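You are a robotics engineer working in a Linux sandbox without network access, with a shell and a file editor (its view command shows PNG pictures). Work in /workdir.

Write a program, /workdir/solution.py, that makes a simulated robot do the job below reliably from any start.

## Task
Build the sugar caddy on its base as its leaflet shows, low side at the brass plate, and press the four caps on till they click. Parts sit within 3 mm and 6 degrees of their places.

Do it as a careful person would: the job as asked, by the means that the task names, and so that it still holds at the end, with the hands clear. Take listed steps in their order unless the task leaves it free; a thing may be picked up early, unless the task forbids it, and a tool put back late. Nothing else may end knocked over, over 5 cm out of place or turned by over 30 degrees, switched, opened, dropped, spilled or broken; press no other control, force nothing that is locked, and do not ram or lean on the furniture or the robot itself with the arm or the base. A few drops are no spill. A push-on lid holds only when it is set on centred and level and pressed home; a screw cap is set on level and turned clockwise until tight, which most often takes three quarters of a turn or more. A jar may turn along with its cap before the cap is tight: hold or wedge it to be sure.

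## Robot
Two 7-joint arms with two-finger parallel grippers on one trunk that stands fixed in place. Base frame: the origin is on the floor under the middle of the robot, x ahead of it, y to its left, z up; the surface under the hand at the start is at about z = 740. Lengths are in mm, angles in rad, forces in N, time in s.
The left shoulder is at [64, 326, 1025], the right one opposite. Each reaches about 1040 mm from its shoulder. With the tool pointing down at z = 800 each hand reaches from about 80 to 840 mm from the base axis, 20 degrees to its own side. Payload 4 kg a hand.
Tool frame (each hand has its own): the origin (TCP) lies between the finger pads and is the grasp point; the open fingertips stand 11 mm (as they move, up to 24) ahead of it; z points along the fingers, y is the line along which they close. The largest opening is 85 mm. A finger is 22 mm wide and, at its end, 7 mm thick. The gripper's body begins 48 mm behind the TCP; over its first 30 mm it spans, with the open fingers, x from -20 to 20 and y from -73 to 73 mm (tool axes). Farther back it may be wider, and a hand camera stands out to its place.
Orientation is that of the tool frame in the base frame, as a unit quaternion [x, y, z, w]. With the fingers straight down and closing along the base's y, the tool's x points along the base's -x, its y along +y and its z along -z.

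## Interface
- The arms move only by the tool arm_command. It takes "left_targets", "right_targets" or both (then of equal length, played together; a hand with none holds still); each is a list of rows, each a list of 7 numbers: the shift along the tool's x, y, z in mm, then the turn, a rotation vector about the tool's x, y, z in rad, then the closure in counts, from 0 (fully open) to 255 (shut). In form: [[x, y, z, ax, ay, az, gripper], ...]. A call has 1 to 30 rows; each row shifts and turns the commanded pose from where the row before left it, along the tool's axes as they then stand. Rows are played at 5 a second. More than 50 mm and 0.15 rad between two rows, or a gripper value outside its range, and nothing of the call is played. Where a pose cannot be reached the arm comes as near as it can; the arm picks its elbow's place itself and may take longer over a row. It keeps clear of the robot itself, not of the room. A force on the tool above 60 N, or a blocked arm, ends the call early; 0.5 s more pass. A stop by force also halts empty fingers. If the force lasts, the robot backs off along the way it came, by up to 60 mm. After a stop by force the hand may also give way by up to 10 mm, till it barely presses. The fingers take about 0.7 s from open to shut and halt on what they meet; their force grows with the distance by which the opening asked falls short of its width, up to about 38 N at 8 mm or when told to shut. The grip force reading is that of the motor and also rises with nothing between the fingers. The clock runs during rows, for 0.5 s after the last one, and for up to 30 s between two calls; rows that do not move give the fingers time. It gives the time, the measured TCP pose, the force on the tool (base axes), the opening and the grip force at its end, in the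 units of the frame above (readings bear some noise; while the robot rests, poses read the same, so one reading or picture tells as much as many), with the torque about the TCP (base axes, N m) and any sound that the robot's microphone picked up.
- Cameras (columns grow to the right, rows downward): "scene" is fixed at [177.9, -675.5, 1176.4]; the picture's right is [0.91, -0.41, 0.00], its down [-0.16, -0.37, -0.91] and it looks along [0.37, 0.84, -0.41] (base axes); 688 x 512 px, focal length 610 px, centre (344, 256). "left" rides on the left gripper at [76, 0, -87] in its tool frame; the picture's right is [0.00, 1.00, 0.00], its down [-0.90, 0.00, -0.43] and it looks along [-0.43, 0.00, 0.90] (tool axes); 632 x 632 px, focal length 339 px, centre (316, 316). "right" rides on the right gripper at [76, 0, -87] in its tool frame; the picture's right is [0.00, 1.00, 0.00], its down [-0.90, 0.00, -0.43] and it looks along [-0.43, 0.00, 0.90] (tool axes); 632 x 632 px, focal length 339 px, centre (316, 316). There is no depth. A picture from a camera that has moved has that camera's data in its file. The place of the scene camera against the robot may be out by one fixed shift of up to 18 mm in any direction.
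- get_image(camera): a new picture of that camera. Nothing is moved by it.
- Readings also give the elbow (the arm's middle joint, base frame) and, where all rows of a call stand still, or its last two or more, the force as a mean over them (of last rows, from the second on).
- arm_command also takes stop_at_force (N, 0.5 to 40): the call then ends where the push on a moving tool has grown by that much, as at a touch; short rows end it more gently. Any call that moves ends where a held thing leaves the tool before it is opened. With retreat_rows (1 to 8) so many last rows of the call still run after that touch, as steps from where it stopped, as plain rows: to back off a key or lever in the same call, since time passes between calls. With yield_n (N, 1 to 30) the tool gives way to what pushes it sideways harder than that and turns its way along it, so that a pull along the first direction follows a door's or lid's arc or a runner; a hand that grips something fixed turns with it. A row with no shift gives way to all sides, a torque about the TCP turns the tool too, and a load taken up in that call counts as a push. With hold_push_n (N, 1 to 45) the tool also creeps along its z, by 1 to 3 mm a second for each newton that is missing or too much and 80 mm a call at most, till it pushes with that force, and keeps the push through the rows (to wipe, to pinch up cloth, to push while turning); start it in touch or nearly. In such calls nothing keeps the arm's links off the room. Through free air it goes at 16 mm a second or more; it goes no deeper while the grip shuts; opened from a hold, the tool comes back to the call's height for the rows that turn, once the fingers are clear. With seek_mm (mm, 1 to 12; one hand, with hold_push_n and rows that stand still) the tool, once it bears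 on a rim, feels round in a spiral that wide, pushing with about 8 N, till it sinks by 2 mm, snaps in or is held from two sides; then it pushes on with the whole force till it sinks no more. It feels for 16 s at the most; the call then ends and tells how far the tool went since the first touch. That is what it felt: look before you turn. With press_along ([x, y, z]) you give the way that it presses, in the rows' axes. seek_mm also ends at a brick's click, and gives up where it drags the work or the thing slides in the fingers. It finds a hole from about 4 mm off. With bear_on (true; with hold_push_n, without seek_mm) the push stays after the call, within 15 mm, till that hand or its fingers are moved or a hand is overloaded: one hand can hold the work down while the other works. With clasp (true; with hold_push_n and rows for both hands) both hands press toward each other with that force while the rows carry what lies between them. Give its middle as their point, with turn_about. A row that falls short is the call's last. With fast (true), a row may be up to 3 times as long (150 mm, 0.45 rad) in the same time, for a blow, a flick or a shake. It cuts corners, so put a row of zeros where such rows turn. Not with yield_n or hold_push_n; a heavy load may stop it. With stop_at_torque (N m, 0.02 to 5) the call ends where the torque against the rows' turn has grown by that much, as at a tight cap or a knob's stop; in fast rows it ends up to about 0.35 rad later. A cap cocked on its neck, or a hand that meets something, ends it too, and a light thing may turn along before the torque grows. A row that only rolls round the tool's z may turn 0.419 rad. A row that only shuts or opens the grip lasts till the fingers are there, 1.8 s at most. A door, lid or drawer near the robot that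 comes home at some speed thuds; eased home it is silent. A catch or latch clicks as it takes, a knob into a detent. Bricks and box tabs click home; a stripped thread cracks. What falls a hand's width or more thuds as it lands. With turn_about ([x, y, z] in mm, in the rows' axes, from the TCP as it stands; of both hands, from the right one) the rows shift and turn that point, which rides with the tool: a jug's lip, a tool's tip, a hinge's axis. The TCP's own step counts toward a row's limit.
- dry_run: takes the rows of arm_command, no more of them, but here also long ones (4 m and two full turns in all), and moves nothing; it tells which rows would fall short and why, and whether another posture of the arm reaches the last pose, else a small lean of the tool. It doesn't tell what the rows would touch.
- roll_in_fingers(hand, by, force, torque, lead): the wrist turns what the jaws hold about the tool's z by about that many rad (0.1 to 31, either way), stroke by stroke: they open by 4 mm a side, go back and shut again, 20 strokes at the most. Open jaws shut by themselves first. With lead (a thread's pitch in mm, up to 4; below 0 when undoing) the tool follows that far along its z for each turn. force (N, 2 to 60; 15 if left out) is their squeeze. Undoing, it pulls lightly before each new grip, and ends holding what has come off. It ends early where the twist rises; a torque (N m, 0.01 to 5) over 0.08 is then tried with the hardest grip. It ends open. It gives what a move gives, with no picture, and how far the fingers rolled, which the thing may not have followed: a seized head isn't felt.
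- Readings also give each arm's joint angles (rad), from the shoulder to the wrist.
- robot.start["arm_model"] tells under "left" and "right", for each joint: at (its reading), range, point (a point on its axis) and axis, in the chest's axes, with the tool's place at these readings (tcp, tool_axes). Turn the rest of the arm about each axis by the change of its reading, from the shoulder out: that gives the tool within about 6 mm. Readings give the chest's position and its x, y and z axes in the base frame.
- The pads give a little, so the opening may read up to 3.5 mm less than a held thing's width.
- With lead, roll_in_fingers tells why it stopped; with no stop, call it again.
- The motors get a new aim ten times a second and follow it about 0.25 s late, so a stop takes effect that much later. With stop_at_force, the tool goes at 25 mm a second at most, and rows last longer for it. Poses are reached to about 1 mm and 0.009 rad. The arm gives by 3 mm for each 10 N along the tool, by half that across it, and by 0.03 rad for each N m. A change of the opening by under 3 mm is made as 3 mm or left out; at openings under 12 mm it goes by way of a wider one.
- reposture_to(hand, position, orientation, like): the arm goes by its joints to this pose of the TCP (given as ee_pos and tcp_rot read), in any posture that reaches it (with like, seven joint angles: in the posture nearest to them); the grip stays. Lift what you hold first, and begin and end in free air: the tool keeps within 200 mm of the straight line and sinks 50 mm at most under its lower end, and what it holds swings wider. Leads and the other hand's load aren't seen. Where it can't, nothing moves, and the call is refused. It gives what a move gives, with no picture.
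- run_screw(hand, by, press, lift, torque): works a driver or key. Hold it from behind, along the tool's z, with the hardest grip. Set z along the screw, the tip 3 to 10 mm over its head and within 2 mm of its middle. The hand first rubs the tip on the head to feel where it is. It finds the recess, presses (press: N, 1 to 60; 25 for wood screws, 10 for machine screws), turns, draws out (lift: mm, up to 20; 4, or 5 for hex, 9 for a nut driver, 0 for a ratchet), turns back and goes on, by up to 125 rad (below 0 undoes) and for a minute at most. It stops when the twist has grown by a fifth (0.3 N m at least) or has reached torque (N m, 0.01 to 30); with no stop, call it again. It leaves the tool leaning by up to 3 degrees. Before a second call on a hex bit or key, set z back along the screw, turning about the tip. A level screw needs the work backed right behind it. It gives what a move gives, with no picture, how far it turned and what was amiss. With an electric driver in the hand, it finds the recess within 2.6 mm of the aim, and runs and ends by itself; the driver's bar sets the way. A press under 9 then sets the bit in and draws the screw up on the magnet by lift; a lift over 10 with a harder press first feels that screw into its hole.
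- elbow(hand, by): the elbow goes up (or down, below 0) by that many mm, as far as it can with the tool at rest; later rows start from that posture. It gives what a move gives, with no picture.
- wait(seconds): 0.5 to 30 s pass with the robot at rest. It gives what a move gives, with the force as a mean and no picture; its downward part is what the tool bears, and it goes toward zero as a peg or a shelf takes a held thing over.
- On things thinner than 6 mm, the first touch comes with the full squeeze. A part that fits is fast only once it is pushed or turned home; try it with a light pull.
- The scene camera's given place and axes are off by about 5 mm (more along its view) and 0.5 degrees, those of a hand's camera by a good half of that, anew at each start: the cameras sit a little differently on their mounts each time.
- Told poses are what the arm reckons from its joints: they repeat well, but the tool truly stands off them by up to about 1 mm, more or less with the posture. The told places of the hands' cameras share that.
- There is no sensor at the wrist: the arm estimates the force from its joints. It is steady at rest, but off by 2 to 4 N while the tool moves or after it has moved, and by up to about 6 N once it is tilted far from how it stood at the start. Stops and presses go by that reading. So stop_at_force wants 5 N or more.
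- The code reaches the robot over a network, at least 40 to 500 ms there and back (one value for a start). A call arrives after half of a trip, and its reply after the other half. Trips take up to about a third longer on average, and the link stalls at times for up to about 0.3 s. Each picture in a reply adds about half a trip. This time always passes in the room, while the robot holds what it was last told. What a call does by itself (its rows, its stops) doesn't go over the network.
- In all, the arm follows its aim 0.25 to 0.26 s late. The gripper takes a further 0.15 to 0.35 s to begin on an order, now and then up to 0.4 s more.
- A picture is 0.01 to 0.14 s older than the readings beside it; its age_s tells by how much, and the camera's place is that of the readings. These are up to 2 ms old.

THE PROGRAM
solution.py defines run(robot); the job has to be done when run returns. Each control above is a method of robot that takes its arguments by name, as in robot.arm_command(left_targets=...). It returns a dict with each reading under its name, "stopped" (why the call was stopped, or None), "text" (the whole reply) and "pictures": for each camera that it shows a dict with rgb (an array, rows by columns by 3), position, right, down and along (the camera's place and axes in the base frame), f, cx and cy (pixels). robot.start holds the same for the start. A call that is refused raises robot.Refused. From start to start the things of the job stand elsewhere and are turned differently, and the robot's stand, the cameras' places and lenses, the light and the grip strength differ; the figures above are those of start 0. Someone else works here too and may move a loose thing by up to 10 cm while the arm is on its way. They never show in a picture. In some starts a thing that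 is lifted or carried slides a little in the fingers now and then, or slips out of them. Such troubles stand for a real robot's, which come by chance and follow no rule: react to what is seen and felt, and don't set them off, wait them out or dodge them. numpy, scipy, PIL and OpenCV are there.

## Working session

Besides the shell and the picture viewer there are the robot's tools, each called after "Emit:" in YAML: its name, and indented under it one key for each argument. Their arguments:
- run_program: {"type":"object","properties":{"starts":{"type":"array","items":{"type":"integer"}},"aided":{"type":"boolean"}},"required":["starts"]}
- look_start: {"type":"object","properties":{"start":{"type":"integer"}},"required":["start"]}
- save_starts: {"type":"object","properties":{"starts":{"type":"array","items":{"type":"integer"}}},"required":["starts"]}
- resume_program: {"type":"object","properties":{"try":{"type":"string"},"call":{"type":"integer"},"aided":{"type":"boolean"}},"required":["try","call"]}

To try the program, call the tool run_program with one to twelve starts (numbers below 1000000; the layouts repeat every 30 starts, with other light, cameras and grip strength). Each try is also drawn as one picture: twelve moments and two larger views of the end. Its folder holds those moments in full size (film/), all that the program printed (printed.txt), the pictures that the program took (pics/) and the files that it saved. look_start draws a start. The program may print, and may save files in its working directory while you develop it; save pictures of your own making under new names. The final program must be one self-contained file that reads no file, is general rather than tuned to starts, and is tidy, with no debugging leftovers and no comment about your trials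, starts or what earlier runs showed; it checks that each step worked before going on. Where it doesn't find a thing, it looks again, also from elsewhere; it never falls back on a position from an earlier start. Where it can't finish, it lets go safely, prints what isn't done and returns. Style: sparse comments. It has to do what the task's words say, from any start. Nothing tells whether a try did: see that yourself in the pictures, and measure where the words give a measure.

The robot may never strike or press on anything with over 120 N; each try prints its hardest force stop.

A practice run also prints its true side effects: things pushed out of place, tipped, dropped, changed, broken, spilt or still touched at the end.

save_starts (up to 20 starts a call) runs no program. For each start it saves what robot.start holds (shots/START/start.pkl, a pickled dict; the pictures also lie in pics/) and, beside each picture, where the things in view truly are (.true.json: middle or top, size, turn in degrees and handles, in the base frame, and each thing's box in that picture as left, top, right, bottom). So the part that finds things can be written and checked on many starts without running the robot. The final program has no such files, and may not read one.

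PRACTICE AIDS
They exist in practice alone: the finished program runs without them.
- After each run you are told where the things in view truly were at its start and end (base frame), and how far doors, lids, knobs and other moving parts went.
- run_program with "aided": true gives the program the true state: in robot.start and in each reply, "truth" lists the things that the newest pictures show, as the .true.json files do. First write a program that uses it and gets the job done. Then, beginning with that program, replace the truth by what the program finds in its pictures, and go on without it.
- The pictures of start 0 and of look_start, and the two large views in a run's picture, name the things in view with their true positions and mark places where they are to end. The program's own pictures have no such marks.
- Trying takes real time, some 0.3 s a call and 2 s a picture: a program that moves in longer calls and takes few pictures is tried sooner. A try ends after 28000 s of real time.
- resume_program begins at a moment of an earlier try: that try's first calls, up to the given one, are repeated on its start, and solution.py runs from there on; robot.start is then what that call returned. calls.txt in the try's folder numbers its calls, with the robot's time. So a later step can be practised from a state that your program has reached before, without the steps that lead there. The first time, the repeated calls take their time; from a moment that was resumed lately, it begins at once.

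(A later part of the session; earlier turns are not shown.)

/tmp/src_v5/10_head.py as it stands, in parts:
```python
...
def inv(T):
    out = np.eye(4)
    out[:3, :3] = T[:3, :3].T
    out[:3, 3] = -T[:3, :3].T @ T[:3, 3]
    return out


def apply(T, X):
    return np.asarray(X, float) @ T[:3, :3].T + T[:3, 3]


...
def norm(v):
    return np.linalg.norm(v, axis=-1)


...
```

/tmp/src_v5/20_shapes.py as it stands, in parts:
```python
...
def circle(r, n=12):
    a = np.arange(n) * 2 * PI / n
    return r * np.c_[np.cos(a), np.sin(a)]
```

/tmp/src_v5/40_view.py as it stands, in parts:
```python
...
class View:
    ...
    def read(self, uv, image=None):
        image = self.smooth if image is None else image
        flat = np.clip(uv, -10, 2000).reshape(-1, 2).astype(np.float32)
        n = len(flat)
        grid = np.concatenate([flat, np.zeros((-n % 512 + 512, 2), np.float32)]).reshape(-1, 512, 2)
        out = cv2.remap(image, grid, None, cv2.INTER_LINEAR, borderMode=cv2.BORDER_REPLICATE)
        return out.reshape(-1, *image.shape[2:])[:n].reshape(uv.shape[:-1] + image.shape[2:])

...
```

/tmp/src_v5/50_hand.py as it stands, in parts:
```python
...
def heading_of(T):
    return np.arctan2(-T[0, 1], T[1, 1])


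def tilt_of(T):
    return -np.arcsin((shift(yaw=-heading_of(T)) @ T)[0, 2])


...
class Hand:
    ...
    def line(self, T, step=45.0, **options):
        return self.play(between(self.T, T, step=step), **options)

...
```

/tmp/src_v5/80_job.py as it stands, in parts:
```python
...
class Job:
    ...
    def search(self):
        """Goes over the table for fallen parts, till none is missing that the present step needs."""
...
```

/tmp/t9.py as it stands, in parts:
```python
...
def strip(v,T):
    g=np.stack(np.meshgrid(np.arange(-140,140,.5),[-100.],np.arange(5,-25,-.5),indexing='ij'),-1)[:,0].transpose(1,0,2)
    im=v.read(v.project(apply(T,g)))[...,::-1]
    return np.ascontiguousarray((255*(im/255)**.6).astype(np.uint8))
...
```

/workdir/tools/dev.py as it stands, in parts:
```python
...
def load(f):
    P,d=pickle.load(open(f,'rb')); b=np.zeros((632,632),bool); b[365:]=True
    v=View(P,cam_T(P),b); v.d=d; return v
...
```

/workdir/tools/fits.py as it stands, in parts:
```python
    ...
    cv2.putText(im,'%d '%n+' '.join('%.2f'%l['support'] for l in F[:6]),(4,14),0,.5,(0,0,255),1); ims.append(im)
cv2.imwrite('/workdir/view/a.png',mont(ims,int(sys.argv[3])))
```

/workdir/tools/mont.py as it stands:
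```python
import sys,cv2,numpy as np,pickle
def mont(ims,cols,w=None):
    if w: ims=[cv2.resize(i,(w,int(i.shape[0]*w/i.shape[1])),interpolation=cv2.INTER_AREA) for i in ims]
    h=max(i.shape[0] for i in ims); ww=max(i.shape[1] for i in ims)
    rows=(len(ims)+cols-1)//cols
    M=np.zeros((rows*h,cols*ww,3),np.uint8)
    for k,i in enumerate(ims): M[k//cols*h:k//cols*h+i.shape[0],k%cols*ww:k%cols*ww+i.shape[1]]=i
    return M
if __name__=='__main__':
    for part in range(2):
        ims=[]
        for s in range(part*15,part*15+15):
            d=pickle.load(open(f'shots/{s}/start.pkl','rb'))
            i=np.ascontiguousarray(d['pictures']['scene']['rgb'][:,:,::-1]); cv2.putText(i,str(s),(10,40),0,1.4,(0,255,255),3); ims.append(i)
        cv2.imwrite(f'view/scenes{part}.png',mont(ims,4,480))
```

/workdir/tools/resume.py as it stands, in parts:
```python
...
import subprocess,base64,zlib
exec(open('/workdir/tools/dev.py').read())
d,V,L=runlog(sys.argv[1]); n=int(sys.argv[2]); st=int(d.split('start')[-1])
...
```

```bash
cd /workdir; cat > /tmp/p1.py <<'E'
exec(open('tools/dev.py').read())
import pickle, re, collections
np.set_printoptions(precision=2, suppress=True, linewidth=170)
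trace, probes, model = pickle.load(open('runs/036_start17/probe.pkl','rb'))
def swivel(side,T,E):
    s=1 if side=='left' else -1
    S=np.array([60,330*s,1024.7]); W=apply(T,(0,0,-309)); a=(W-S)/norm(W-S); up=np.array([0,0,1])-a[2]*a; up/=norm(up)
    return s*np.arctan2((E-S)@np.cross(up,a),(E-S)@up)
for t in trace[:110]:
    if isinstance(t[1],str): print(t)
    else: print(t[0][0], t[1][:3,3].round(), "h%5.2f t%5.2f"%(heading_of(t[1]),tilt_of(t[1])), np.array(t[2]), "sw %.2f"%swivel(t[0],t[1],t[3]))
print(len(probes))
seen=set()
for p in probes:
    k=re.sub(r'[-\d.]+(, )?','',p[3])
    if k not in seen: seen.add(k); print(p[3][:420]); print()
E
python3 /tmp/p1.py
```

```text
l [ 330.  540. 1059.] h-2.54 t-0.00 [-0.6   0.09  0.07  1.73 -0.01  1.33  0.08] sw 0.01
r [ 330. -540. 1060.] h 2.54 t-0.00 [-0.92  0.1  -0.27  1.72  0.02  1.33  0.04] sw 0.06
('left', 'goal', True)
l [ 361.  467. 1030.] h-3.12 t-0.12 [-0.45  0.16 -0.08  1.74  0.06  1.35  0.33] sw 0.04
l [ 378.  423. 1015.] h 2.82 t-0.19 [-0.34  0.22 -0.17  1.73  0.13  1.36  0.46] sw 0.07
('left', 'goal', True)
l [ 372.  406. 1022.] h 2.19 t-0.26 [-0.28  0.18 -0.29  1.79  0.26  1.35  0.86] sw 0.08
l [ 364.  385. 1029.] h 1.44 t-0.35 [-0.23  0.02 -0.39  1.96  0.38  1.2   1.39] sw 0.03
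l [ 356.  366. 1037.] h 0.69 t-0.43 [-0.21 -0.22 -0.34  2.15  0.3   0.92  2.17] sw -0.11
l [ 353.  355. 1041.] h 0.31 t-0.47 [-0.05 -0.33 -0.1   2.24  0.18  0.79  2.68] sw -0.05
('left', 'goal', True)
l [ 389.  294. 1038.] h 0.89 t-0.37 [-0.19  0.   -0.62  1.96  0.4   1.12  1.65] sw 0.01
l [ 434.  220. 1035.] h 1.58 t-0.24 [ 0.03  0.34 -0.58  1.57  0.38  1.44  0.89] sw 0.24
l [ 448.  196. 1033.] h 1.81 t-0.20 [ 0.09  0.4  -0.53  1.48  0.33  1.47  0.68] sw 0.26
('left', 'goal', True)
l [ 426.  138. 1035.] h 2.50 t-0.21 [ 0.25  0.45 -0.4   1.37  0.17  1.56 -0.01] sw 0.23
l [ 398.   68. 1037.] h-2.96 t-0.22 [ 0.36  0.43 -0.29  1.37 -0.04  1.5  -0.81] sw 0.17
l [ 370.   -3. 1041.] h-2.13 t-0.23 [ 0.55  0.34 -0.16  1.49 -0.18  1.28 -1.66] sw 0.09
l [ 362.  -26. 1040.] h-1.86 t-0.24 [ 0.63  0.31 -0.12  1.53 -0.19  1.19 -1.96] sw 0.07
('left', 'goal', True)
l [ 390.    1. 1043.] h-2.33 t-0.01 [ 0.67  0.4  -0.16  1.38  0.05  1.38 -1.64] sw 0.10
l [ 425.   33. 1046.] h-2.89 t 0.28 [ 0.69  0.3  -0.21  1.54  0.34  1.2  -1.24] sw 0.10
l [ 447.   54. 1048.] h 3.02 t 0.47 [ 0.6   0.17 -0.24  1.78  0.44  0.87 -0.93] sw 0.07
('left', 'goal', True)
l [ 443.  134. 1037.] h-2.63 t 0.46 [ 0.68  0.2  -0.12  1.77  0.54  1.1  -1.54] sw 0.05
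l [ 441.  198. 1028.] h-2.13 t 0.47 [ 0.67  0.26 -0.02  1.72  0.5   1.26 -1.88] sw 0.03
('left', 'goal', True)
l [ 425.  140. 1037.] h-2.74 t 0.38 [ 0.62  0.14 -0.13  1.81  0.42  1.07 -1.33] sw 0.05
l [ 407.   69. 1046.] h 2.83 t 0.28 [ 0.52  0.15 -0.24  1.74  0.18  1.01 -0.51] sw 0.07
l [ 390.   -1. 1058.] h 2.10 t 0.17 [ 0.47  0.29 -0.38  1.51  0.08  1.19  0.19] sw 0.16
l [ 379.  -36. 1062.] h 1.74 t 0.11 [ 0.51  0.39 -0.46  1.36  0.12  1.32  0.45] sw 0.24
('left', 'goal', True)
l [ 409.  -47. 1060.] h 1.21 t-0.03 [ 0.56  0.56 -0.52  1.12  0.29  1.54  0.9 ] sw 0.35
l [ 447.  -60. 1057.] h 0.59 t-0.21 [ 0.63  0.64 -0.58  1.04  0.54  1.58  1.43] sw 0.42
l [ 483.  -74. 1054.] h-0.04 t-0.38 [ 0.52  0.58 -0.71  1.25  0.73  1.31  1.92] sw 0.45
l [ 497.  -78. 1053.] h-0.26 t-0.44 [ 0.43  0.55 -0.77  1.35  0.77  1.15  2.09] sw 0.46
('left', 'goal', True)
l [ 488.  -26. 1054.] h 0.34 t-0.35 [ 0.53  0.56 -0.62  1.23  0.67  1.41  1.64] sw 0.40
l [ 476.   40. 1054.] h 1.06 t-0.24 [ 0.49  0.56 -0.48  1.15  0.47  1.58  1.14] sw 0.32
l [ 463.  103. 1055.] h 1.78 t-0.12 [ 0.35  0.46 -0.36  1.27  0.24  1.54  0.66] sw 0.22
l [ 453.  167. 1056.] h 2.50 t-0.01 [ 0.24  0.3  -0.21  1.47  0.07  1.39  0.18] sw 0.11
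l [ 441.  230. 1058.] h-3.07 t 0.10 [ 0.21  0.15 -0.08  1.67  0.05  1.24 -0.38] sw 0.04
l [ 430.  295. 1058.] h-2.35 t 0.21 [ 0.24  0.08 -0.    1.76  0.2   1.2  -1.1 ] sw 0.02
l [ 418.  357. 1059.] h-1.63 t 0.32 [ 0.26  0.13  0.08  1.72  0.31  1.34 -1.77] sw 0.01
l [ 416.  369. 1060.] h-1.51 t 0.34 [ 0.25  0.16  0.1   1.7   0.32  1.37 -1.87] sw 0.00
('left', 'goal', True)
l [ 384.  212. 1072.] h-2.09 t 0.33 [ 0.51  0.1  -0.14  1.73  0.34  1.38 -1.77] sw 0.04
l [ 378.  182. 1075.] h-2.21 t 0.32 [ 0.55  0.1  -0.18  1.72  0.34  1.37 -1.73] sw 0.04
('left', 'goal', True)
l [ 391.  220. 1062.] h-2.76 t 0.16 [ 0.35  0.02 -0.07  1.8   0.13  1.21 -0.84] sw 0.02
l [ 405.  264. 1044.] h 2.88 t-0.03 [ 0.19  0.14  0.01  1.72 -0.    1.31  0.08] sw 0.02
l [ 421.  310. 1028.] h 2.22 t-0.21 [ 0.13  0.27 -0.05  1.63  0.15  1.41  0.7 ] sw 0.04
l [ 428.  332. 1020.] h 1.90 t-0.31 [ 0.14  0.28 -0.09  1.67  0.29  1.37  0.93] sw 0.05
('left', 'goal', True)
l [ 282.  364. 1074.] h 2.28 t-0.07 [-0.04 -0.17  0.03  1.93  0.07  1.43  0.92] sw 0.03
l [ 254.  371. 1086.] h 2.37 t-0.03 [-0.07 -0.26  0.08  1.95  0.04  1.48  0.91] sw 0.06
('left', 'goal', True)
l [ 280.  159. 1076.] h 1.92 t 0.14 [ 0.19 -0.15 -0.3   1.9  -0.15  1.29  0.76] sw -0.07
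l [ 308.  -97. 1064.] h 1.37 t 0.33 [ 0.5   0.34 -0.55  1.5  -0.06  1.12  0.79] sw 0.24
l [ 309.  -95. 1065.] h 1.39 t 0.33 [ 0.49  0.32 -0.55  1.51 -0.07  1.1   0.79] sw 0.23
('left', 'goal', True)
l [ 312.   19. 1063.] h 1.92 t 0.47 [ 0.24 -0.05 -0.44  1.96 -0.35  0.85  0.72] sw -0.02
l [ 311.   18. 1064.] h 1.92 t 0.46 [ 0.25 -0.05 -0.45  1.95 -0.32  0.85  0.69] sw -0.02
('left', 'park', True)
l [ 331.  540. 1060.] h-2.54 t 0.00 [-0.45  0.09  0.23  1.73 -0.02  1.33  0.09] sw -0.01
('right', 'goal', True)
r [ 319. -462. 1066.] h-3.06 t 0.01 [-0.84 -0.04 -0.34  1.83 -0.02  1.33  0.59] sw -0.00
r [ 304. -368. 1073.] h-2.25 t 0.04 [-0.76 -0.17 -0.45  1.91 -0.11  1.38  1.22] sw -0.12
r [ 290. -275. 1081.] h-1.43 t 0.07 [-0.56 -0.2  -0.54  1.89 -0.17  1.44  1.76] sw -0.18
r [ 276. -181. 1089.] h-0.62 t 0.08 [-0.29 -0.11 -0.7   1.8  -0.14  1.47  2.13] sw -0.11
r [ 273. -165. 1089.] h-0.49 t 0.09 [-0.24 -0.07 -0.74  1.77 -0.12  1.48  2.18] sw -0.07
('right', 'goal', True)
r [ 268. -184. 1089.] h-1.13 t 0.14 [-0.42 -0.18 -0.68  1.85 -0.26  1.47  1.79] sw -0.20
r [ 260. -206. 1090.] h-1.91 t 0.20 [-0.61 -0.38 -0.57  1.96 -0.4   1.46  1.33] sw -0.44
r [ 252. -226. 1090.] h-2.68 t 0.27 [-0.85 -0.64 -0.5   2.05 -0.5   1.49  0.86] sw -0.96
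r [ 245. -249. 1092.] h 2.83 t 0.32 [-0.95 -0.81 -0.52  2.05 -0.43  1.49  0.16] sw -1.44
r [ 237. -270. 1091.] h 2.05 t 0.38 [-0.95 -0.77 -0.75  1.98 -0.22  1.49 -0.82] sw -1.29
r [ 237. -270. 1092.] h 2.05 t 0.38 [-0.95 -0.77 -0.75  1.98 -0.22  1.49 -0.81] sw -1.29
('right', 'goal', True)
r [ 288. -204. 1088.] h 2.72 t 0.37 [-0.71 -0.6  -0.83  1.97 -0.26  1.27 -0.48] sw -0.96
r [ 349. -127. 1083.] h-2.75 t 0.35 [-0.5  -0.24 -0.93  1.9  -0.19  1.03  0.01] sw -0.33
r [ 412.  -48. 1077.] h-1.95 t 0.34 [-0.3   0.29 -1.07  1.63  0.11  1.06  0.43] sw 0.36
r [ 421.  -35. 1077.] h-1.82 t 0.33 [-0.24  0.37 -1.08  1.56  0.17  1.11  0.51] sw 0.44
('right', 'goal', True)
r [ 349. -168. 1052.] h-1.38 t 0.12 [-0.74  0.22 -1.34  1.78  0.11  1.26  1.14] sw 0.30
r [ 262. -328. 1022.] h-0.87 t-0.14 [-1.55  0.53 -2.29  2.16  0.54  1.4   1.34] sw 0.72
r [ 248. -354. 1017.] h-0.79 t-0.18 [-1.59  0.63 -2.39  2.23  0.6   1.45  1.35] sw 0.88
('right', 'goal', True)
r [ 301. -249. 1023.] h-1.47 t-0.20 [-1.53  0.03 -2.03  1.97  0.22  1.27  1.09] sw -0.01
r [ 365. -124. 1032.] h-2.29 t-0.22 [-1.84 -0.52 -2.    1.52 -0.33  1.57  0.7 ] sw -0.61
r [ 430.    2. 1040.] h-3.11 t-0.24 [-2.07 -0.81 -1.98  1.02 -0.77  1.92 -0.14] sw -0.90
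r [ 432.    2. 1040.] h-3.10 t-0.23 [-2.07 -0.81 -1.98  1.02 -0.76  1.92 -0.13] sw -0.90
('right', 'goal', True)
r [ 412.   11. 1046.] h-2.54 t-0.12 [-1.92 -0.72 -2.03  1.12 -0.6   1.75  0.33] sw -0.80
r [ 390.   23. 1052.] h-1.87 t 0.00 [-1.81 -0.57 -2.13  1.28 -0.48  1.54  0.89] sw -0.63
r [ 368.   33. 1059.] h-1.19 t 0.14 [-1.88 -0.46 -2.3   1.36 -0.47  1.46  1.53] sw -0.46
r [ 352.   42. 1063.] h-0.75 t 0.23 [-1.98 -0.47 -2.41  1.31 -0.52  1.55  1.96] sw -0.42
('right', 'goal', True)
r [ 362.   16. 1066.] h-1.43 t 0.24 [-1.85 -0.36 -2.24  1.5  -0.52  1.37  1.37] sw -0.40
r [ 373.  -13. 1070.] h-2.22 t 0.26 [-1.54 -0.3  -1.97  1.63 -0.42  1.18  0.57] sw -0.42
r [ 385.  -45. 1075.] h-3.04 t 0.27 [-1.35 -0.44 -1.68  1.61 -0.38  1.23 -0.22] sw -0.65
r [ 396.  -75. 1078.] h 2.45 t 0.28 [-1.46 -0.69 -1.51  1.48 -0.48  1.48 -0.81] sw -1.01
r [ 408. -106. 1083.] h 1.64 t 0.29 [-1.72 -0.85 -1.44  1.3  -0.58  1.8  -1.4 ] sw -1.25
r [ 420. -138. 1086.] h 0.83 t 0.31 [-2.   -0.81 -1.63  1.16 -0.57  2.   -2.13] sw -1.12
r [ 419. -138. 1087.] h 0.83 t 0.31 [-2.01 -0.8  -1.66  1.16 -0.55  1.98 -2.14] sw -1.09
('right', 'goal', True)
r [ 398. -151. 1070.] h 1.38 t 0.17 [-1.76 -0.61 -1.66  1.46 -0.43  1.63 -1.7 ] sw -0.86
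r [ 372. -170. 1052.] h 2.03 t 0.02 [-1.68 -0.34 -1.78  1.69 -0.31  1.39 -1.16] sw -0.49
r [ 346. -188. 1032.] h 2.68 t-0.15 [-1.93 -0.27 -1.98  1.76 -0.33  1.42 -0.45] sw -0.37
r [ 329. -198. 1019.] h 3.12 t-0.25 [-2.05 -0.32 -2.11  1.75 -0.29  1.49 -0.01] sw -0.38
479
every row is in reach

left hand would fall short: row 17, 18, 19, 20, 21 (row 17: joint 6 at its end (1 is at the shoulder); short by 11.0 mm and 0.157 rad; another posture of the arm reaches the last pose)

left hand would fall short: row 13 (row 13: the arm would meet the robot's body; short by 30.0 mm and 0.087 rad; no clear posture reaches the last pose from here; it does with the tool turned by [-0.14, 0.209, 0.035] rad about the base axes)

left hand would fall short: row 17, 18 (row 17: the arm would meet the robot's body; short by 20.0 mm and 0.0 rad; another posture of the arm reaches the last pose)

left hand would fall short: row 18, 19 (row 18: the arm would meet the other arm; short by 7.0 mm and 0.0 rad; no clear posture reaches the last pose from here; it does with the tool turned by [-0.017, 0.227, 0.105] rad about the base axes)

left hand would fall short: row 14, 15, 16, 17, 18, 19, 20 (row 14: the arm would meet the other arm; short by 3.0 mm and 0.0 rad; no clear posture reaches the last pose from here)

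left hand would fall short: row 22, 23, 24, 25, 26, 27 (row 22: the arm would meet the robot's body; short by 5.0 mm and 0.087 rad; no clear posture reaches the last pose from here)

right hand would fall short: row 18, 19, 20, 21, 22, 23 (row 18: the arm would meet the robot's body; short by 27.0 mm and 0.244 rad; no clear posture reaches the last pose from here; it does with the tool turned by [-0.087, 0.175, 0.175] rad about the base axes)

right hand would fall short: row 19 (row 19: the arm would meet the robot's body; short by 10.0 mm and 0.0 rad; no clear posture reaches the last pose from here)

right hand would fall short: row 17, 18, 19 (row 17: the arm would meet the other arm; short by 18.0 mm and 0.087 rad; no clear posture reaches the last pose from here; it does with the tool turned by [0.175, 0.175, -0.07] rad about the base axes)

right hand would fall short: row 10, 11, 12, 13, 14 (row 10: the arm would meet the robot's body; short by 24.0 mm and 0.07 rad; another posture of the arm reaches the last pose)

right hand would fall short: row 13, 14, 15, 16, 17 (row 13: joint 6 at its end (1 is at the shoulder); short by 10.0 mm and 0.105 rad; another posture of the arm reaches the last pose)

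right hand would fall short: row 15, 16, 17 (row 15: the arm would meet the other arm; short by 40.0 mm and 0.07 rad; no clear posture reaches the last pose from here)
```

```bash
cd /workdir; cat > /tmp/p2.py <<'E'
exec(open('tools/dev.py').read())
import pickle, re, collections
np.set_printoptions(precision=2, suppress=True, linewidth=170)
trace, probes, model = pickle.load(open('runs/036_start17/probe.pkl','rb'))
img=np.full((900,1500,3),255,np.uint8)
def P(x,y): return (int(750-y), int(700-x))
def Q(x,z): return (int(1100+x*0.6), int(900-(z-700)*0.6))
cnt=collections.Counter()
for side,q,path,text,qs in probes:
    s=1 if side=='left' else -1
    m=re.search(r'\(row (\d+): ([^;(]*)',text)
    kind='ok' if m is None else m.group(2).strip()
    cnt[kind, 'another' in text]+=1
    T=path[-1] if m is None else path[int(m.group(1))-1]
    W=apply(T,(0,0,-309)); t=T[:3,3]
    if kind=='ok':
        cv2.circle(img,P(W[0],W[1]*s),3,(0,180,0),-1)
    else:
        c=(0,0,255) if 'body' in kind else (255,0,0) if 'other' in kind else (120,120,120)
        cv2.line(img,P(W[0],W[1]*s),P(t[0],t[1]*s),c,1); cv2.circle(img,P(W[0],W[1]*s),4,c,-1)
        if 'joint' not in kind: print(side[0],kind[-12:],(W*(1,s,1)).round(),(t*(1,s,1)).round(),'another' in text, text[text.find('short by'):][:30])
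for y in (330,-330,0): cv2.circle(img,P(60 if y else 0,y),10,(0,0,0),2)
cv2.imwrite('view/a.png',img); print(cnt)
E
python3 /tmp/p2.py | tail -70
```

```text
l robot's body [ -20.  -36. 1184.] [ 92.  80. 920.] False short by 30.0 mm and 0.087 rad
l robot's body [ 223.  622. 1023.] [ 94. 386. 870.] True short by 20.0 mm and 0.0 rad; 
l he other arm [ 113. -294. 1142.] [  81. -162.  864.] False short by 7.0 mm and 0.0 rad; n
l he other arm [  22. -279. 1168.] [ 230. -219.  948.] False short by 3.0 mm and 0.0 rad; n
l robot's body [ 364. -213.  950.] [ 113. -241.  773.] False short by 18.0 mm and 0.0 rad; 
l he other arm [ 119. -306. 1108.] [168. -57. 931.] False short by 10.0 mm and 0.017 rad
l robot's body [ -27.  -49. 1164.] [ 178. -134.  949.] False short by 21.0 mm and 0.192 rad
l he other arm [  16. -301. 1083.] [168. -76. 935.] False short by 28.0 mm and 0.07 rad;
l he other arm [ 137. -305. 1110.] [ 267. -283.  831.] False short by 5.0 mm and 0.0 rad; n
l he other arm [  53. -320. 1161.] [ 218. -224.  918.] False short by 14.0 mm and 0.017 rad
l robot's body [ 303.    3. 1008.] [127. -83. 769.] False short by 6.0 mm and 0.0 rad; n
l robot's body [ 273.  186. 1086.] [173. 388. 875.] True short by 8.0 mm and 0.0 rad; a
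l robot's body [   5.   -7. 1132.] [206. 136. 946.] False short by 5.0 mm and 0.087 rad;
l he other arm [ 173. -328. 1209.] [ 158. -277.  904.] False short by 11.0 mm and 0.0 rad; 
l robot's body [ -26.   41. 1115.] [218.  76. 929.] False short by 14.0 mm and 0.052 rad
r robot's body [ -32.  -45. 1152.] [ 173. -139.  941.] False short by 27.0 mm and 0.244 rad
r robot's body [330. 239. 958.] [123. 108. 770.] False short by 10.0 mm and 0.0 rad; 
r robot's body [ 317. -209.  941.] [101. -51. 786.] False short by 9.0 mm and 0.0 rad; n
r he other arm [  93. -280. 1082.] [248. -69. 918.] False short by 18.0 mm and 0.087 rad
r he other arm [  28. -309. 1087.] [ 191. -124.  901.] False short by 28.0 mm and 0.087 rad
r robot's body [ 123. -151. 1048.] [ 167. -269.  766.] False short by 11.0 mm and 0.0 rad; 
r robot's body [ -26.   17. 1190.] [ 98.  93. 918.] False short by 31.0 mm and 0.105 rad
r robot's body [ -20.  -62. 1153.] [202.  15. 953.] True short by 24.0 mm and 0.07 rad;
r he other arm [ -74. -181. 1167.] [  84. -250.  910.] False short by 40.0 mm and 0.07 rad;
r he other arm [ 141. -319. 1213.] [ 112. -224.  920.] False short by 40.0 mm and 0.035 rad
r he other arm [ 154. -362. 1151.] [ 309. -201.  938.] False short by 23.0 mm and 0.087 rad
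r he other arm [  -1. -310. 1084.] [112. -86. 903.] False short by 27.0 mm and 0.087 rad
r he other arm [ 140. -273. 1217.] [ 148. -260.  908.] False short by 26.0 mm and 0.07 rad;
r he other arm [ 148. -145. 1199.] [ 128. -263.  914.] False short by 25.0 mm and 0.035 rad
r robot's body [   7.  -51. 1195.] [  81. -133.  906.] False short by 13.0 mm and 0.017 rad
r robot's body [ -12.  -37. 1210.] [151.  -7. 949.] False short by 14.0 mm and 0.157 rad
r robot's body [ 216. -272. 1166.] [ 171. -271.  860.] True short by 4.0 mm and 0.0 rad; a
r he other arm [ 139. -226. 1220.] [ 119. -255.  913.] False short by 35.0 mm and 0.035 rad
Counter({('ok', False): 439, ('the arm would meet the other arm', False): 16, ("the arm would meet the robot's body", False): 13, ('joint 6 at its end', True): 5, ("the arm would meet the robot's body", True): 4, ('joint 6, 7 at its end', True): 2})
```

View /workdir/view/a.png

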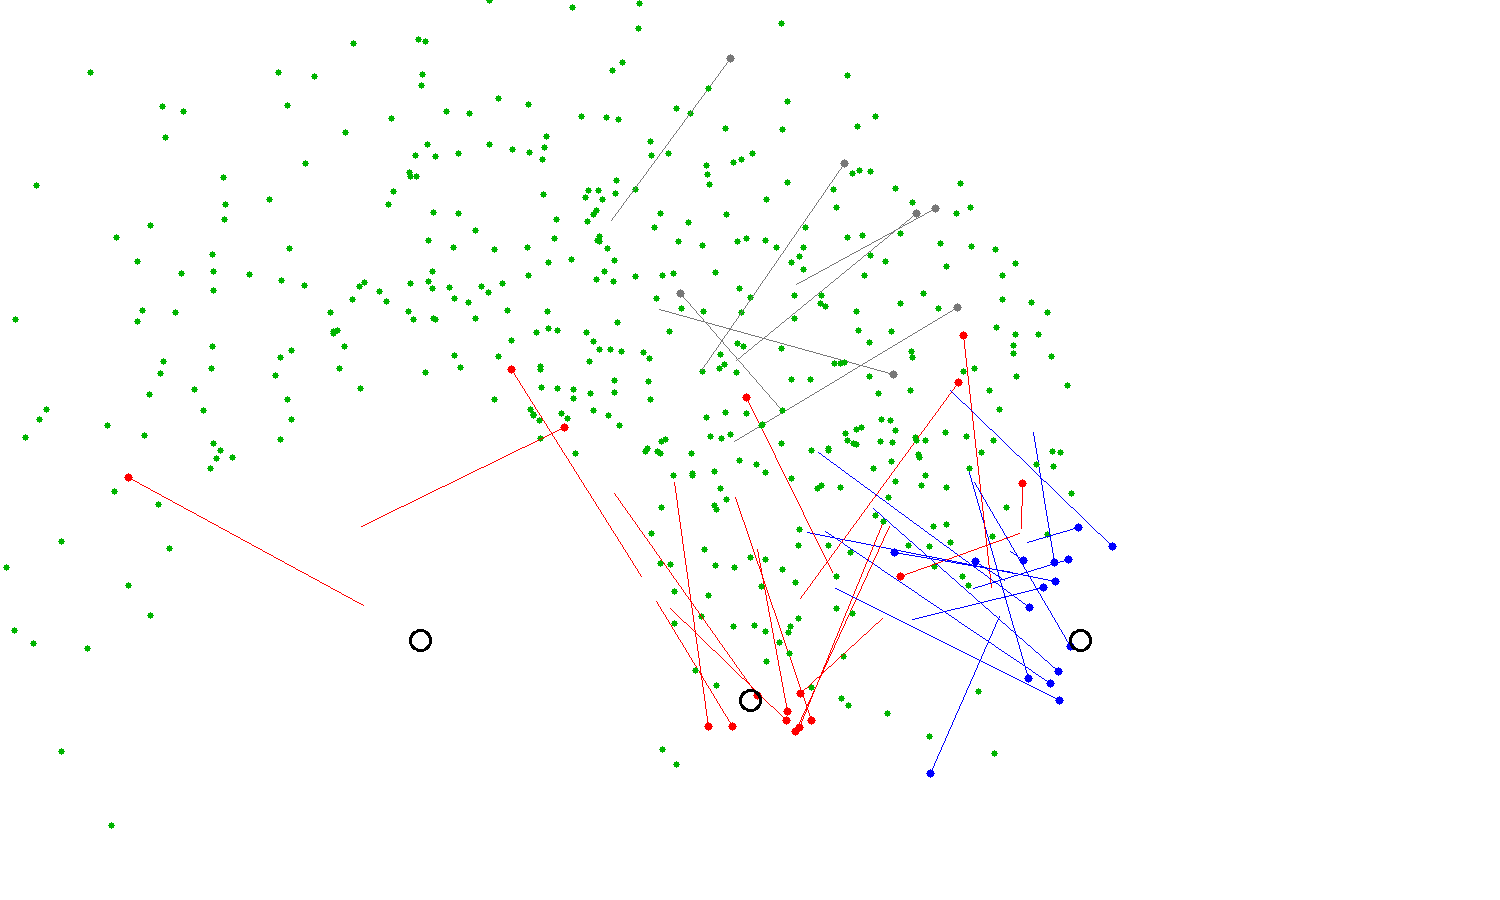

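```bash
cd /workdir; cat tools/dev.py; cat > /tmp/p3.py <<'E'
exec(open('tools/dev.py').read())
import pickle,sys
out=[]
for run in ('035_start17','035_start13','035_start2','035_start14'):
    V,L=pickle.load(open(f'runs/{run}/fits.pkl','rb'))
    xs,ys=np.meshgrid(np.arange(900,-100,-2.5),np.arange(900,-900,-2.5),indexing='ij')
    X=np.c_[xs.ravel(),ys.ravel(),np.full(xs.size,740.)]
    best=np.full(xs.size,1e9); img=np.zeros((xs.size,3),np.uint8)
    for n in range(6):
        v=V[n]; im=cv2.imread(f'runs/{run}/v{n:03d}.png'); C=apply(inv(v['told']),X)
        uv=C[:,:2]/C[:,2:]*v['f']+v['centre']; ok=(C[:,2]>0)&(uv>0).all(1)&(uv[:,0]<631)&(uv[:,1]<400)
        d=norm(X-v['told'][:3,3]); ok&=d<best; best[ok]=d[ok]; img[ok]=im[uv[ok,1].astype(int),uv[ok,0].astype(int)]
    img=img.reshape(*xs.shape,3).copy()
    for x in range(0,901,200): cv2.line(img,(0,int((900-x)/2.5)),(720,int((900-x)/2.5)),(0,255,255),1); cv2.putText(img,str(x),(0,int((900-x)/2.5)),0,0.4,(0,255,255))
    for y in range(-800,801,200): cv2.line(img,(int((900-y)/2.5),0),(int((900-y)/2.5),400),(0,255,255),1); cv2.putText(img,str(y),(int((900-y)/2.5),12),0,0.4,(0,255,255))
    out.append(img)
cv2.imwrite('view/a.png',np.vstack([np.hstack(out[:2]),np.hstack(out[2:])]))
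E
python3 /tmp/p3.py
```

```text
import glob,sys,pickle,json,time
sys.path.insert(0,'/workdir/tools')
from mont import mont
for _f in sorted(glob.glob('/workdir/src/[0-8]*.py')): exec(compile(open(_f).read(),_f,'exec'))
np.set_printoptions(precision=3,suppress=True,linewidth=170)
def cam_T(P):
    T=np.eye(4); T[:3,:3]=Rotation.from_matrix(np.array([P['right'],P['down'],P['along']]).T).as_matrix(); T[:3,3]=P['position']; return T
def tool_T(d,h):
    T=np.eye(4); T[:3,:3]=Rotation.from_quat(d[h+'_tcp_rot']).as_matrix(); T[:3,3]=d[h+'_ee_pos']; return T
def load(f):
    P,d=pickle.load(open(f,'rb')); b=np.zeros((632,632),bool); b[365:]=True
    v=View(P,cam_T(P),b); v.d=d; return v
def draw(v,bodies,scene=(),sc=2,crop=None,gam=0.7,pad=25):
    im=cv2.resize(np.ascontiguousarray((255*(v.rgb[:,:,::-1]/255.)**gam).astype(np.uint8)),None,fx=sc,fy=sc,interpolation=cv2.INTER_CUBIC)
    X,uv,n=v.edges(bodies,scene)
    for p in (uv+0.5)*sc-0.5: cv2.circle(im,(int(round(p[0])),int(round(p[1]))),0 if sc<2.5 else 1,(0,255,0),-1)
    if crop is True and len(uv):
        a=np.maximum(uv.min(0)-pad,0)*sc; b=(uv.max(0)+pad)*sc; im=im[int(a[1]):int(b[1]),int(a[0]):int(b[0])]
    elif crop: im=im[int(crop[1]*sc):int(crop[3]*sc),int(crop[0]*sc):int(crop[2]*sc)]
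    return np.ascontiguousarray(im)
def resid(v,bodies,scene=()):
    X,uv,n=v.edges(bodies,scene); slope,light=v.profiles(uv,n,3)
    a,b,c=slope[:,:-2],slope[:,1:-1],slope[:,2:]
    at=np.arange(-5,6)*.5+0.25*(c-a)/np.maximum(2*b-a-c,1e-6)
    w=edge_weight(b,light[:,1:-1])*((b>a)&(b>=c)); k=(w*b/(1+(at/2)**2)).argmax(1); i=np.arange(len(X))
    return X,uv,n,at[i,k],w[i,k]*uncrowded(uv,n)
class FakeRobot:
    class Refused(Exception): pass
    def __init__(s,n): s.start=pickle.load(open(f'/workdir/shots/{n%30}/start.pkl','rb'))
def truth(n):
    T={}
    for c in ('scene','left','right'):
        for t in json.load(open(f'/workdir/shots/{n%30}/pics/000_{c}.true.json'))['things']: T[(t['name'],tuple(t['centre']))]=t
    return list(T.values())
NAMES={'caddy base':'base','low front board':'front board','tall back board':'back board','sloped end board':'end board','brass post cap':'cap'}
def true_bodies(n):
    out=[]
    for t in truth(n):
        k=NAMES.get(t['name'],t['name'])
        if k in SHAPES: out.append(Body(k,SHAPES[k],shift(*t['centre'][:2],t['foot_top_z'][k=='base'],np.radians(t['yaw']))))
    return out
def survey(run,n):
    r=FakeRobot(n); H={s:Hand(r,s) for s in('left','right')}; V=[]
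    for tag,side,P,T,op in pickle.load(open(f'/workdir/runs/{run}_start{n}/survey.pkl','rb')):
        H[side].opening=op; v=H[side].view(P); v.tag,v.side,v.read_T=tag,side,T; V.append(v)
    return V
def note(*a): print(*a)
def runlog(d):
    d=glob.glob('/workdir/runs/'+d+'*')[0]; V,L=pickle.load(open(d+'/fits.pkl','rb')); return d,V,L
def runview(d,V,n,T=None):
    v=V[n]; h=Hand(FakeRobot(1),v['side']); h.opening=v['opening']
    P=dict(rgb=cv2.imread(d+'/v%03d.png'%n)[:,:,::-1].copy(),f=v['f'],cx=v['centre'][0]+.5,cy=v['centre'][1]+.5,position=v['told'][:3,3],right=v['told'][:3,0],down=v['told'][:3,1],along=v['told'][:3,2])
    if T is not None: h.lens=inv(v['told'])@T
    return h.view(P)
def mk(l): return [Body(n,SHAPES[n],T.copy()) for n,T in l]
```

View /workdir/view/a.png

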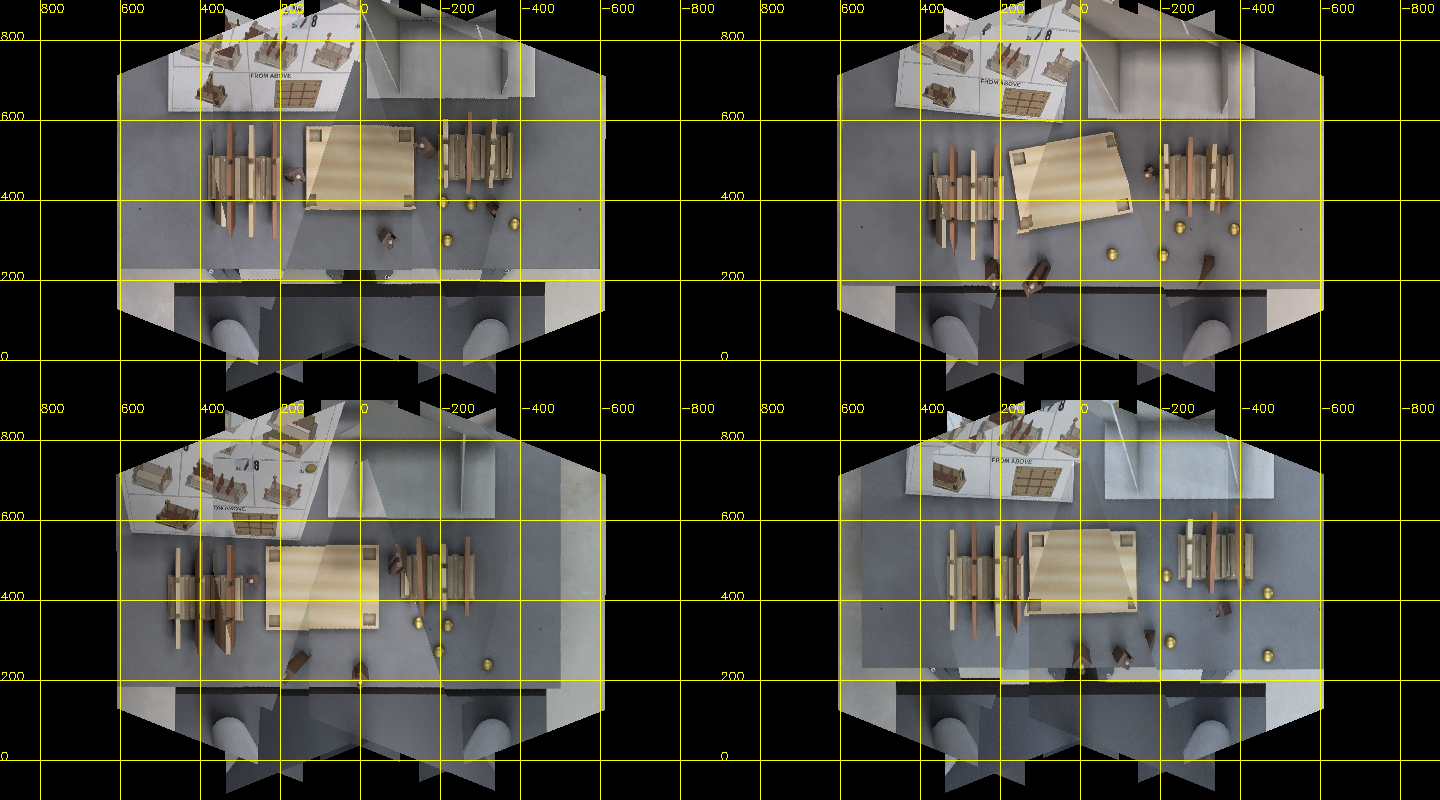

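```bash
cd /workdir; grep -H "SETBACK\|base moved" runs/0[0-2]*/log.txt | cut -c1-150 | grep -v "runs/02[6-9]" | head -60; for s in 6 8 9; do grep -B4 -m1 "thud" runs/025_start$s/log.txt | cut -c1-170; done
```

```text
runs/015_start3/log.txt:p14 c66 SETBACK the short post slipped out of the fingers
runs/015_start3/log.txt:p20 c90 SETBACK not found: short post
runs/015_start3/log.txt:p26 c113 SETBACK not found: short post
runs/015_start3/log.txt:p32 c136 SETBACK not found: short post
runs/015_start5/log.txt:p38 c148 SETBACK the tall post faces another way
runs/015_start5/log.txt:p114 c440 SETBACK the sloped divider does not go in
runs/015_start5/log.txt:p131 c494 SETBACK the sloped divider does not go in
runs/015_start5/log.txt:p131 c498 SETBACK the sloped divider cannot be put down
runs/015_start5/log.txt:p168 c680 SETBACK the cap slipped out of the fingers
runs/023_start5/log.txt:p2 c15 SETBACK the cap slipped out of the fingers
runs/024_start5/log.txt:p15 c111 SETBACK the cap is not where it was
runs/025_start12/log.txt:p11 c45 SETBACK not found: tall post
runs/025_start2/log.txt:p11 c45 SETBACK not found: tall post
runs/025_start2/log.txt:p23 c89 SETBACK not found: tall post
runs/025_start2/log.txt:p35 c133 SETBACK not found: tall post
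runs/025_start2/log.txt:p47 c177 SETBACK not found: tall post
runs/025_start2/log.txt:p59 c221 SETBACK not found: tall post
runs/025_start2/log.txt:p71 c265 SETBACK not found: tall post
runs/025_start6/log.txt:p13 c54 SETBACK the short post faces another way
runs/025_start6/log.txt:p48 c197 SETBACK the tall post slipped out of the fingers
runs/025_start6/log.txt:p54 c220 SETBACK not found: tall post
runs/025_start6/log.txt:p60 c243 SETBACK not found: tall post
runs/025_start6/log.txt:p65 c275 SETBACK not found: tall post
runs/025_start6/log.txt:p70 c307 SETBACK not found: tall post
runs/025_start6/log.txt:p76 c330 SETBACK not found: tall post
runs/025_start8/log.txt:p16 c66 SETBACK the short post slipped out of the fingers
runs/025_start8/log.txt:p22 c90 SETBACK not found: short post
runs/025_start8/log.txt:p28 c113 SETBACK not found: short post
runs/025_start8/log.txt:p33 c145 SETBACK not found: short post
runs/025_start8/log.txt:p37 c186 SETBACK not found: short post
runs/025_start8/log.txt:p42 c218 SETBACK not found: short post
runs/025_start9/log.txt:p41 c156 SETBACK the tall post slipped out of the fingers
runs/025_start9/log.txt:p47 c179 SETBACK not found: tall post
runs/025_start9/log.txt:p53 c202 SETBACK not found: tall post
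runs/025_start9/log.txt:p58 c234 SETBACK not found: tall post
runs/025_start9/log.txt:p63 c266 SETBACK not found: tall post
runs/025_start9/log.txt:p69 c289 SETBACK not found: tall post
p46 c188 see 0.93 236 [0.21 -0.83 -0.70 | -0.4 -0.0 68.2]
p47 c190 see 0.94 228 [0.05 0.35 -1.31 | 0.4 0.0 -2.8]
p47 c193 gripped tall post 27.90 [0.90 0.10 0.30] [-0.39 -0.08 -0.42 | -9.8 2.0 -5.9]
p48 c194 load 0.85 148 [-0.50 -0.14 -0.12 | -1.9 5.6 0.2]
p48 c197 EVENT 261.60 thud stopped in row 9 (left hand): the held thing left the tool; the commanded pose is now the measured one 0.00 39.90 [533.60 10.40 986.60] [332.50
p15 c58 load 0.91 105 [-0.77 -0.15 -0.31 | -0.9 -3.2 0.1]
p16 c64 true-believed [0.23 1.30 0.01] tilt 1 believed 0.3
p16 c64 caddy 0.97 356 [0.39 -0.40 0.21 | -0.3 0.6 0.2]
p16 c64 load 0.88 105 [0.22 0.06 -0.05 | -0.5 1.5 0.1]
p16 c66 EVENT 99.80 thud stopped in row 5 (left hand): the held thing left the tool; the commanded pose is now the measured one 0.00 85.30 [424.30 143.60 954.10] [329.10 
p39 c147 see 0.93 236 [-1.01 1.69 -1.05 | 1.0 0.3 29.1]
p40 c149 see 0.96 227 [0.15 -0.43 -1.34 | 0.9 0.8 -6.4]
p40 c152 gripped tall post 27.90 [0.90 0.30 -0.50] [-0.97 -0.70 -0.00 | -3.4 -8.3 -1.1]
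p41 c153 load 0.86 150 [-2.05 0.02 -0.53 | 0.3 -1.9 0.1]
p41 c156 EVENT 232.70 thud stopped in row 29 (left hand): the held thing left the tool; the commanded pose is now the measured one 0.00 39.90 [486.80 140.50 986.00] [331.
```

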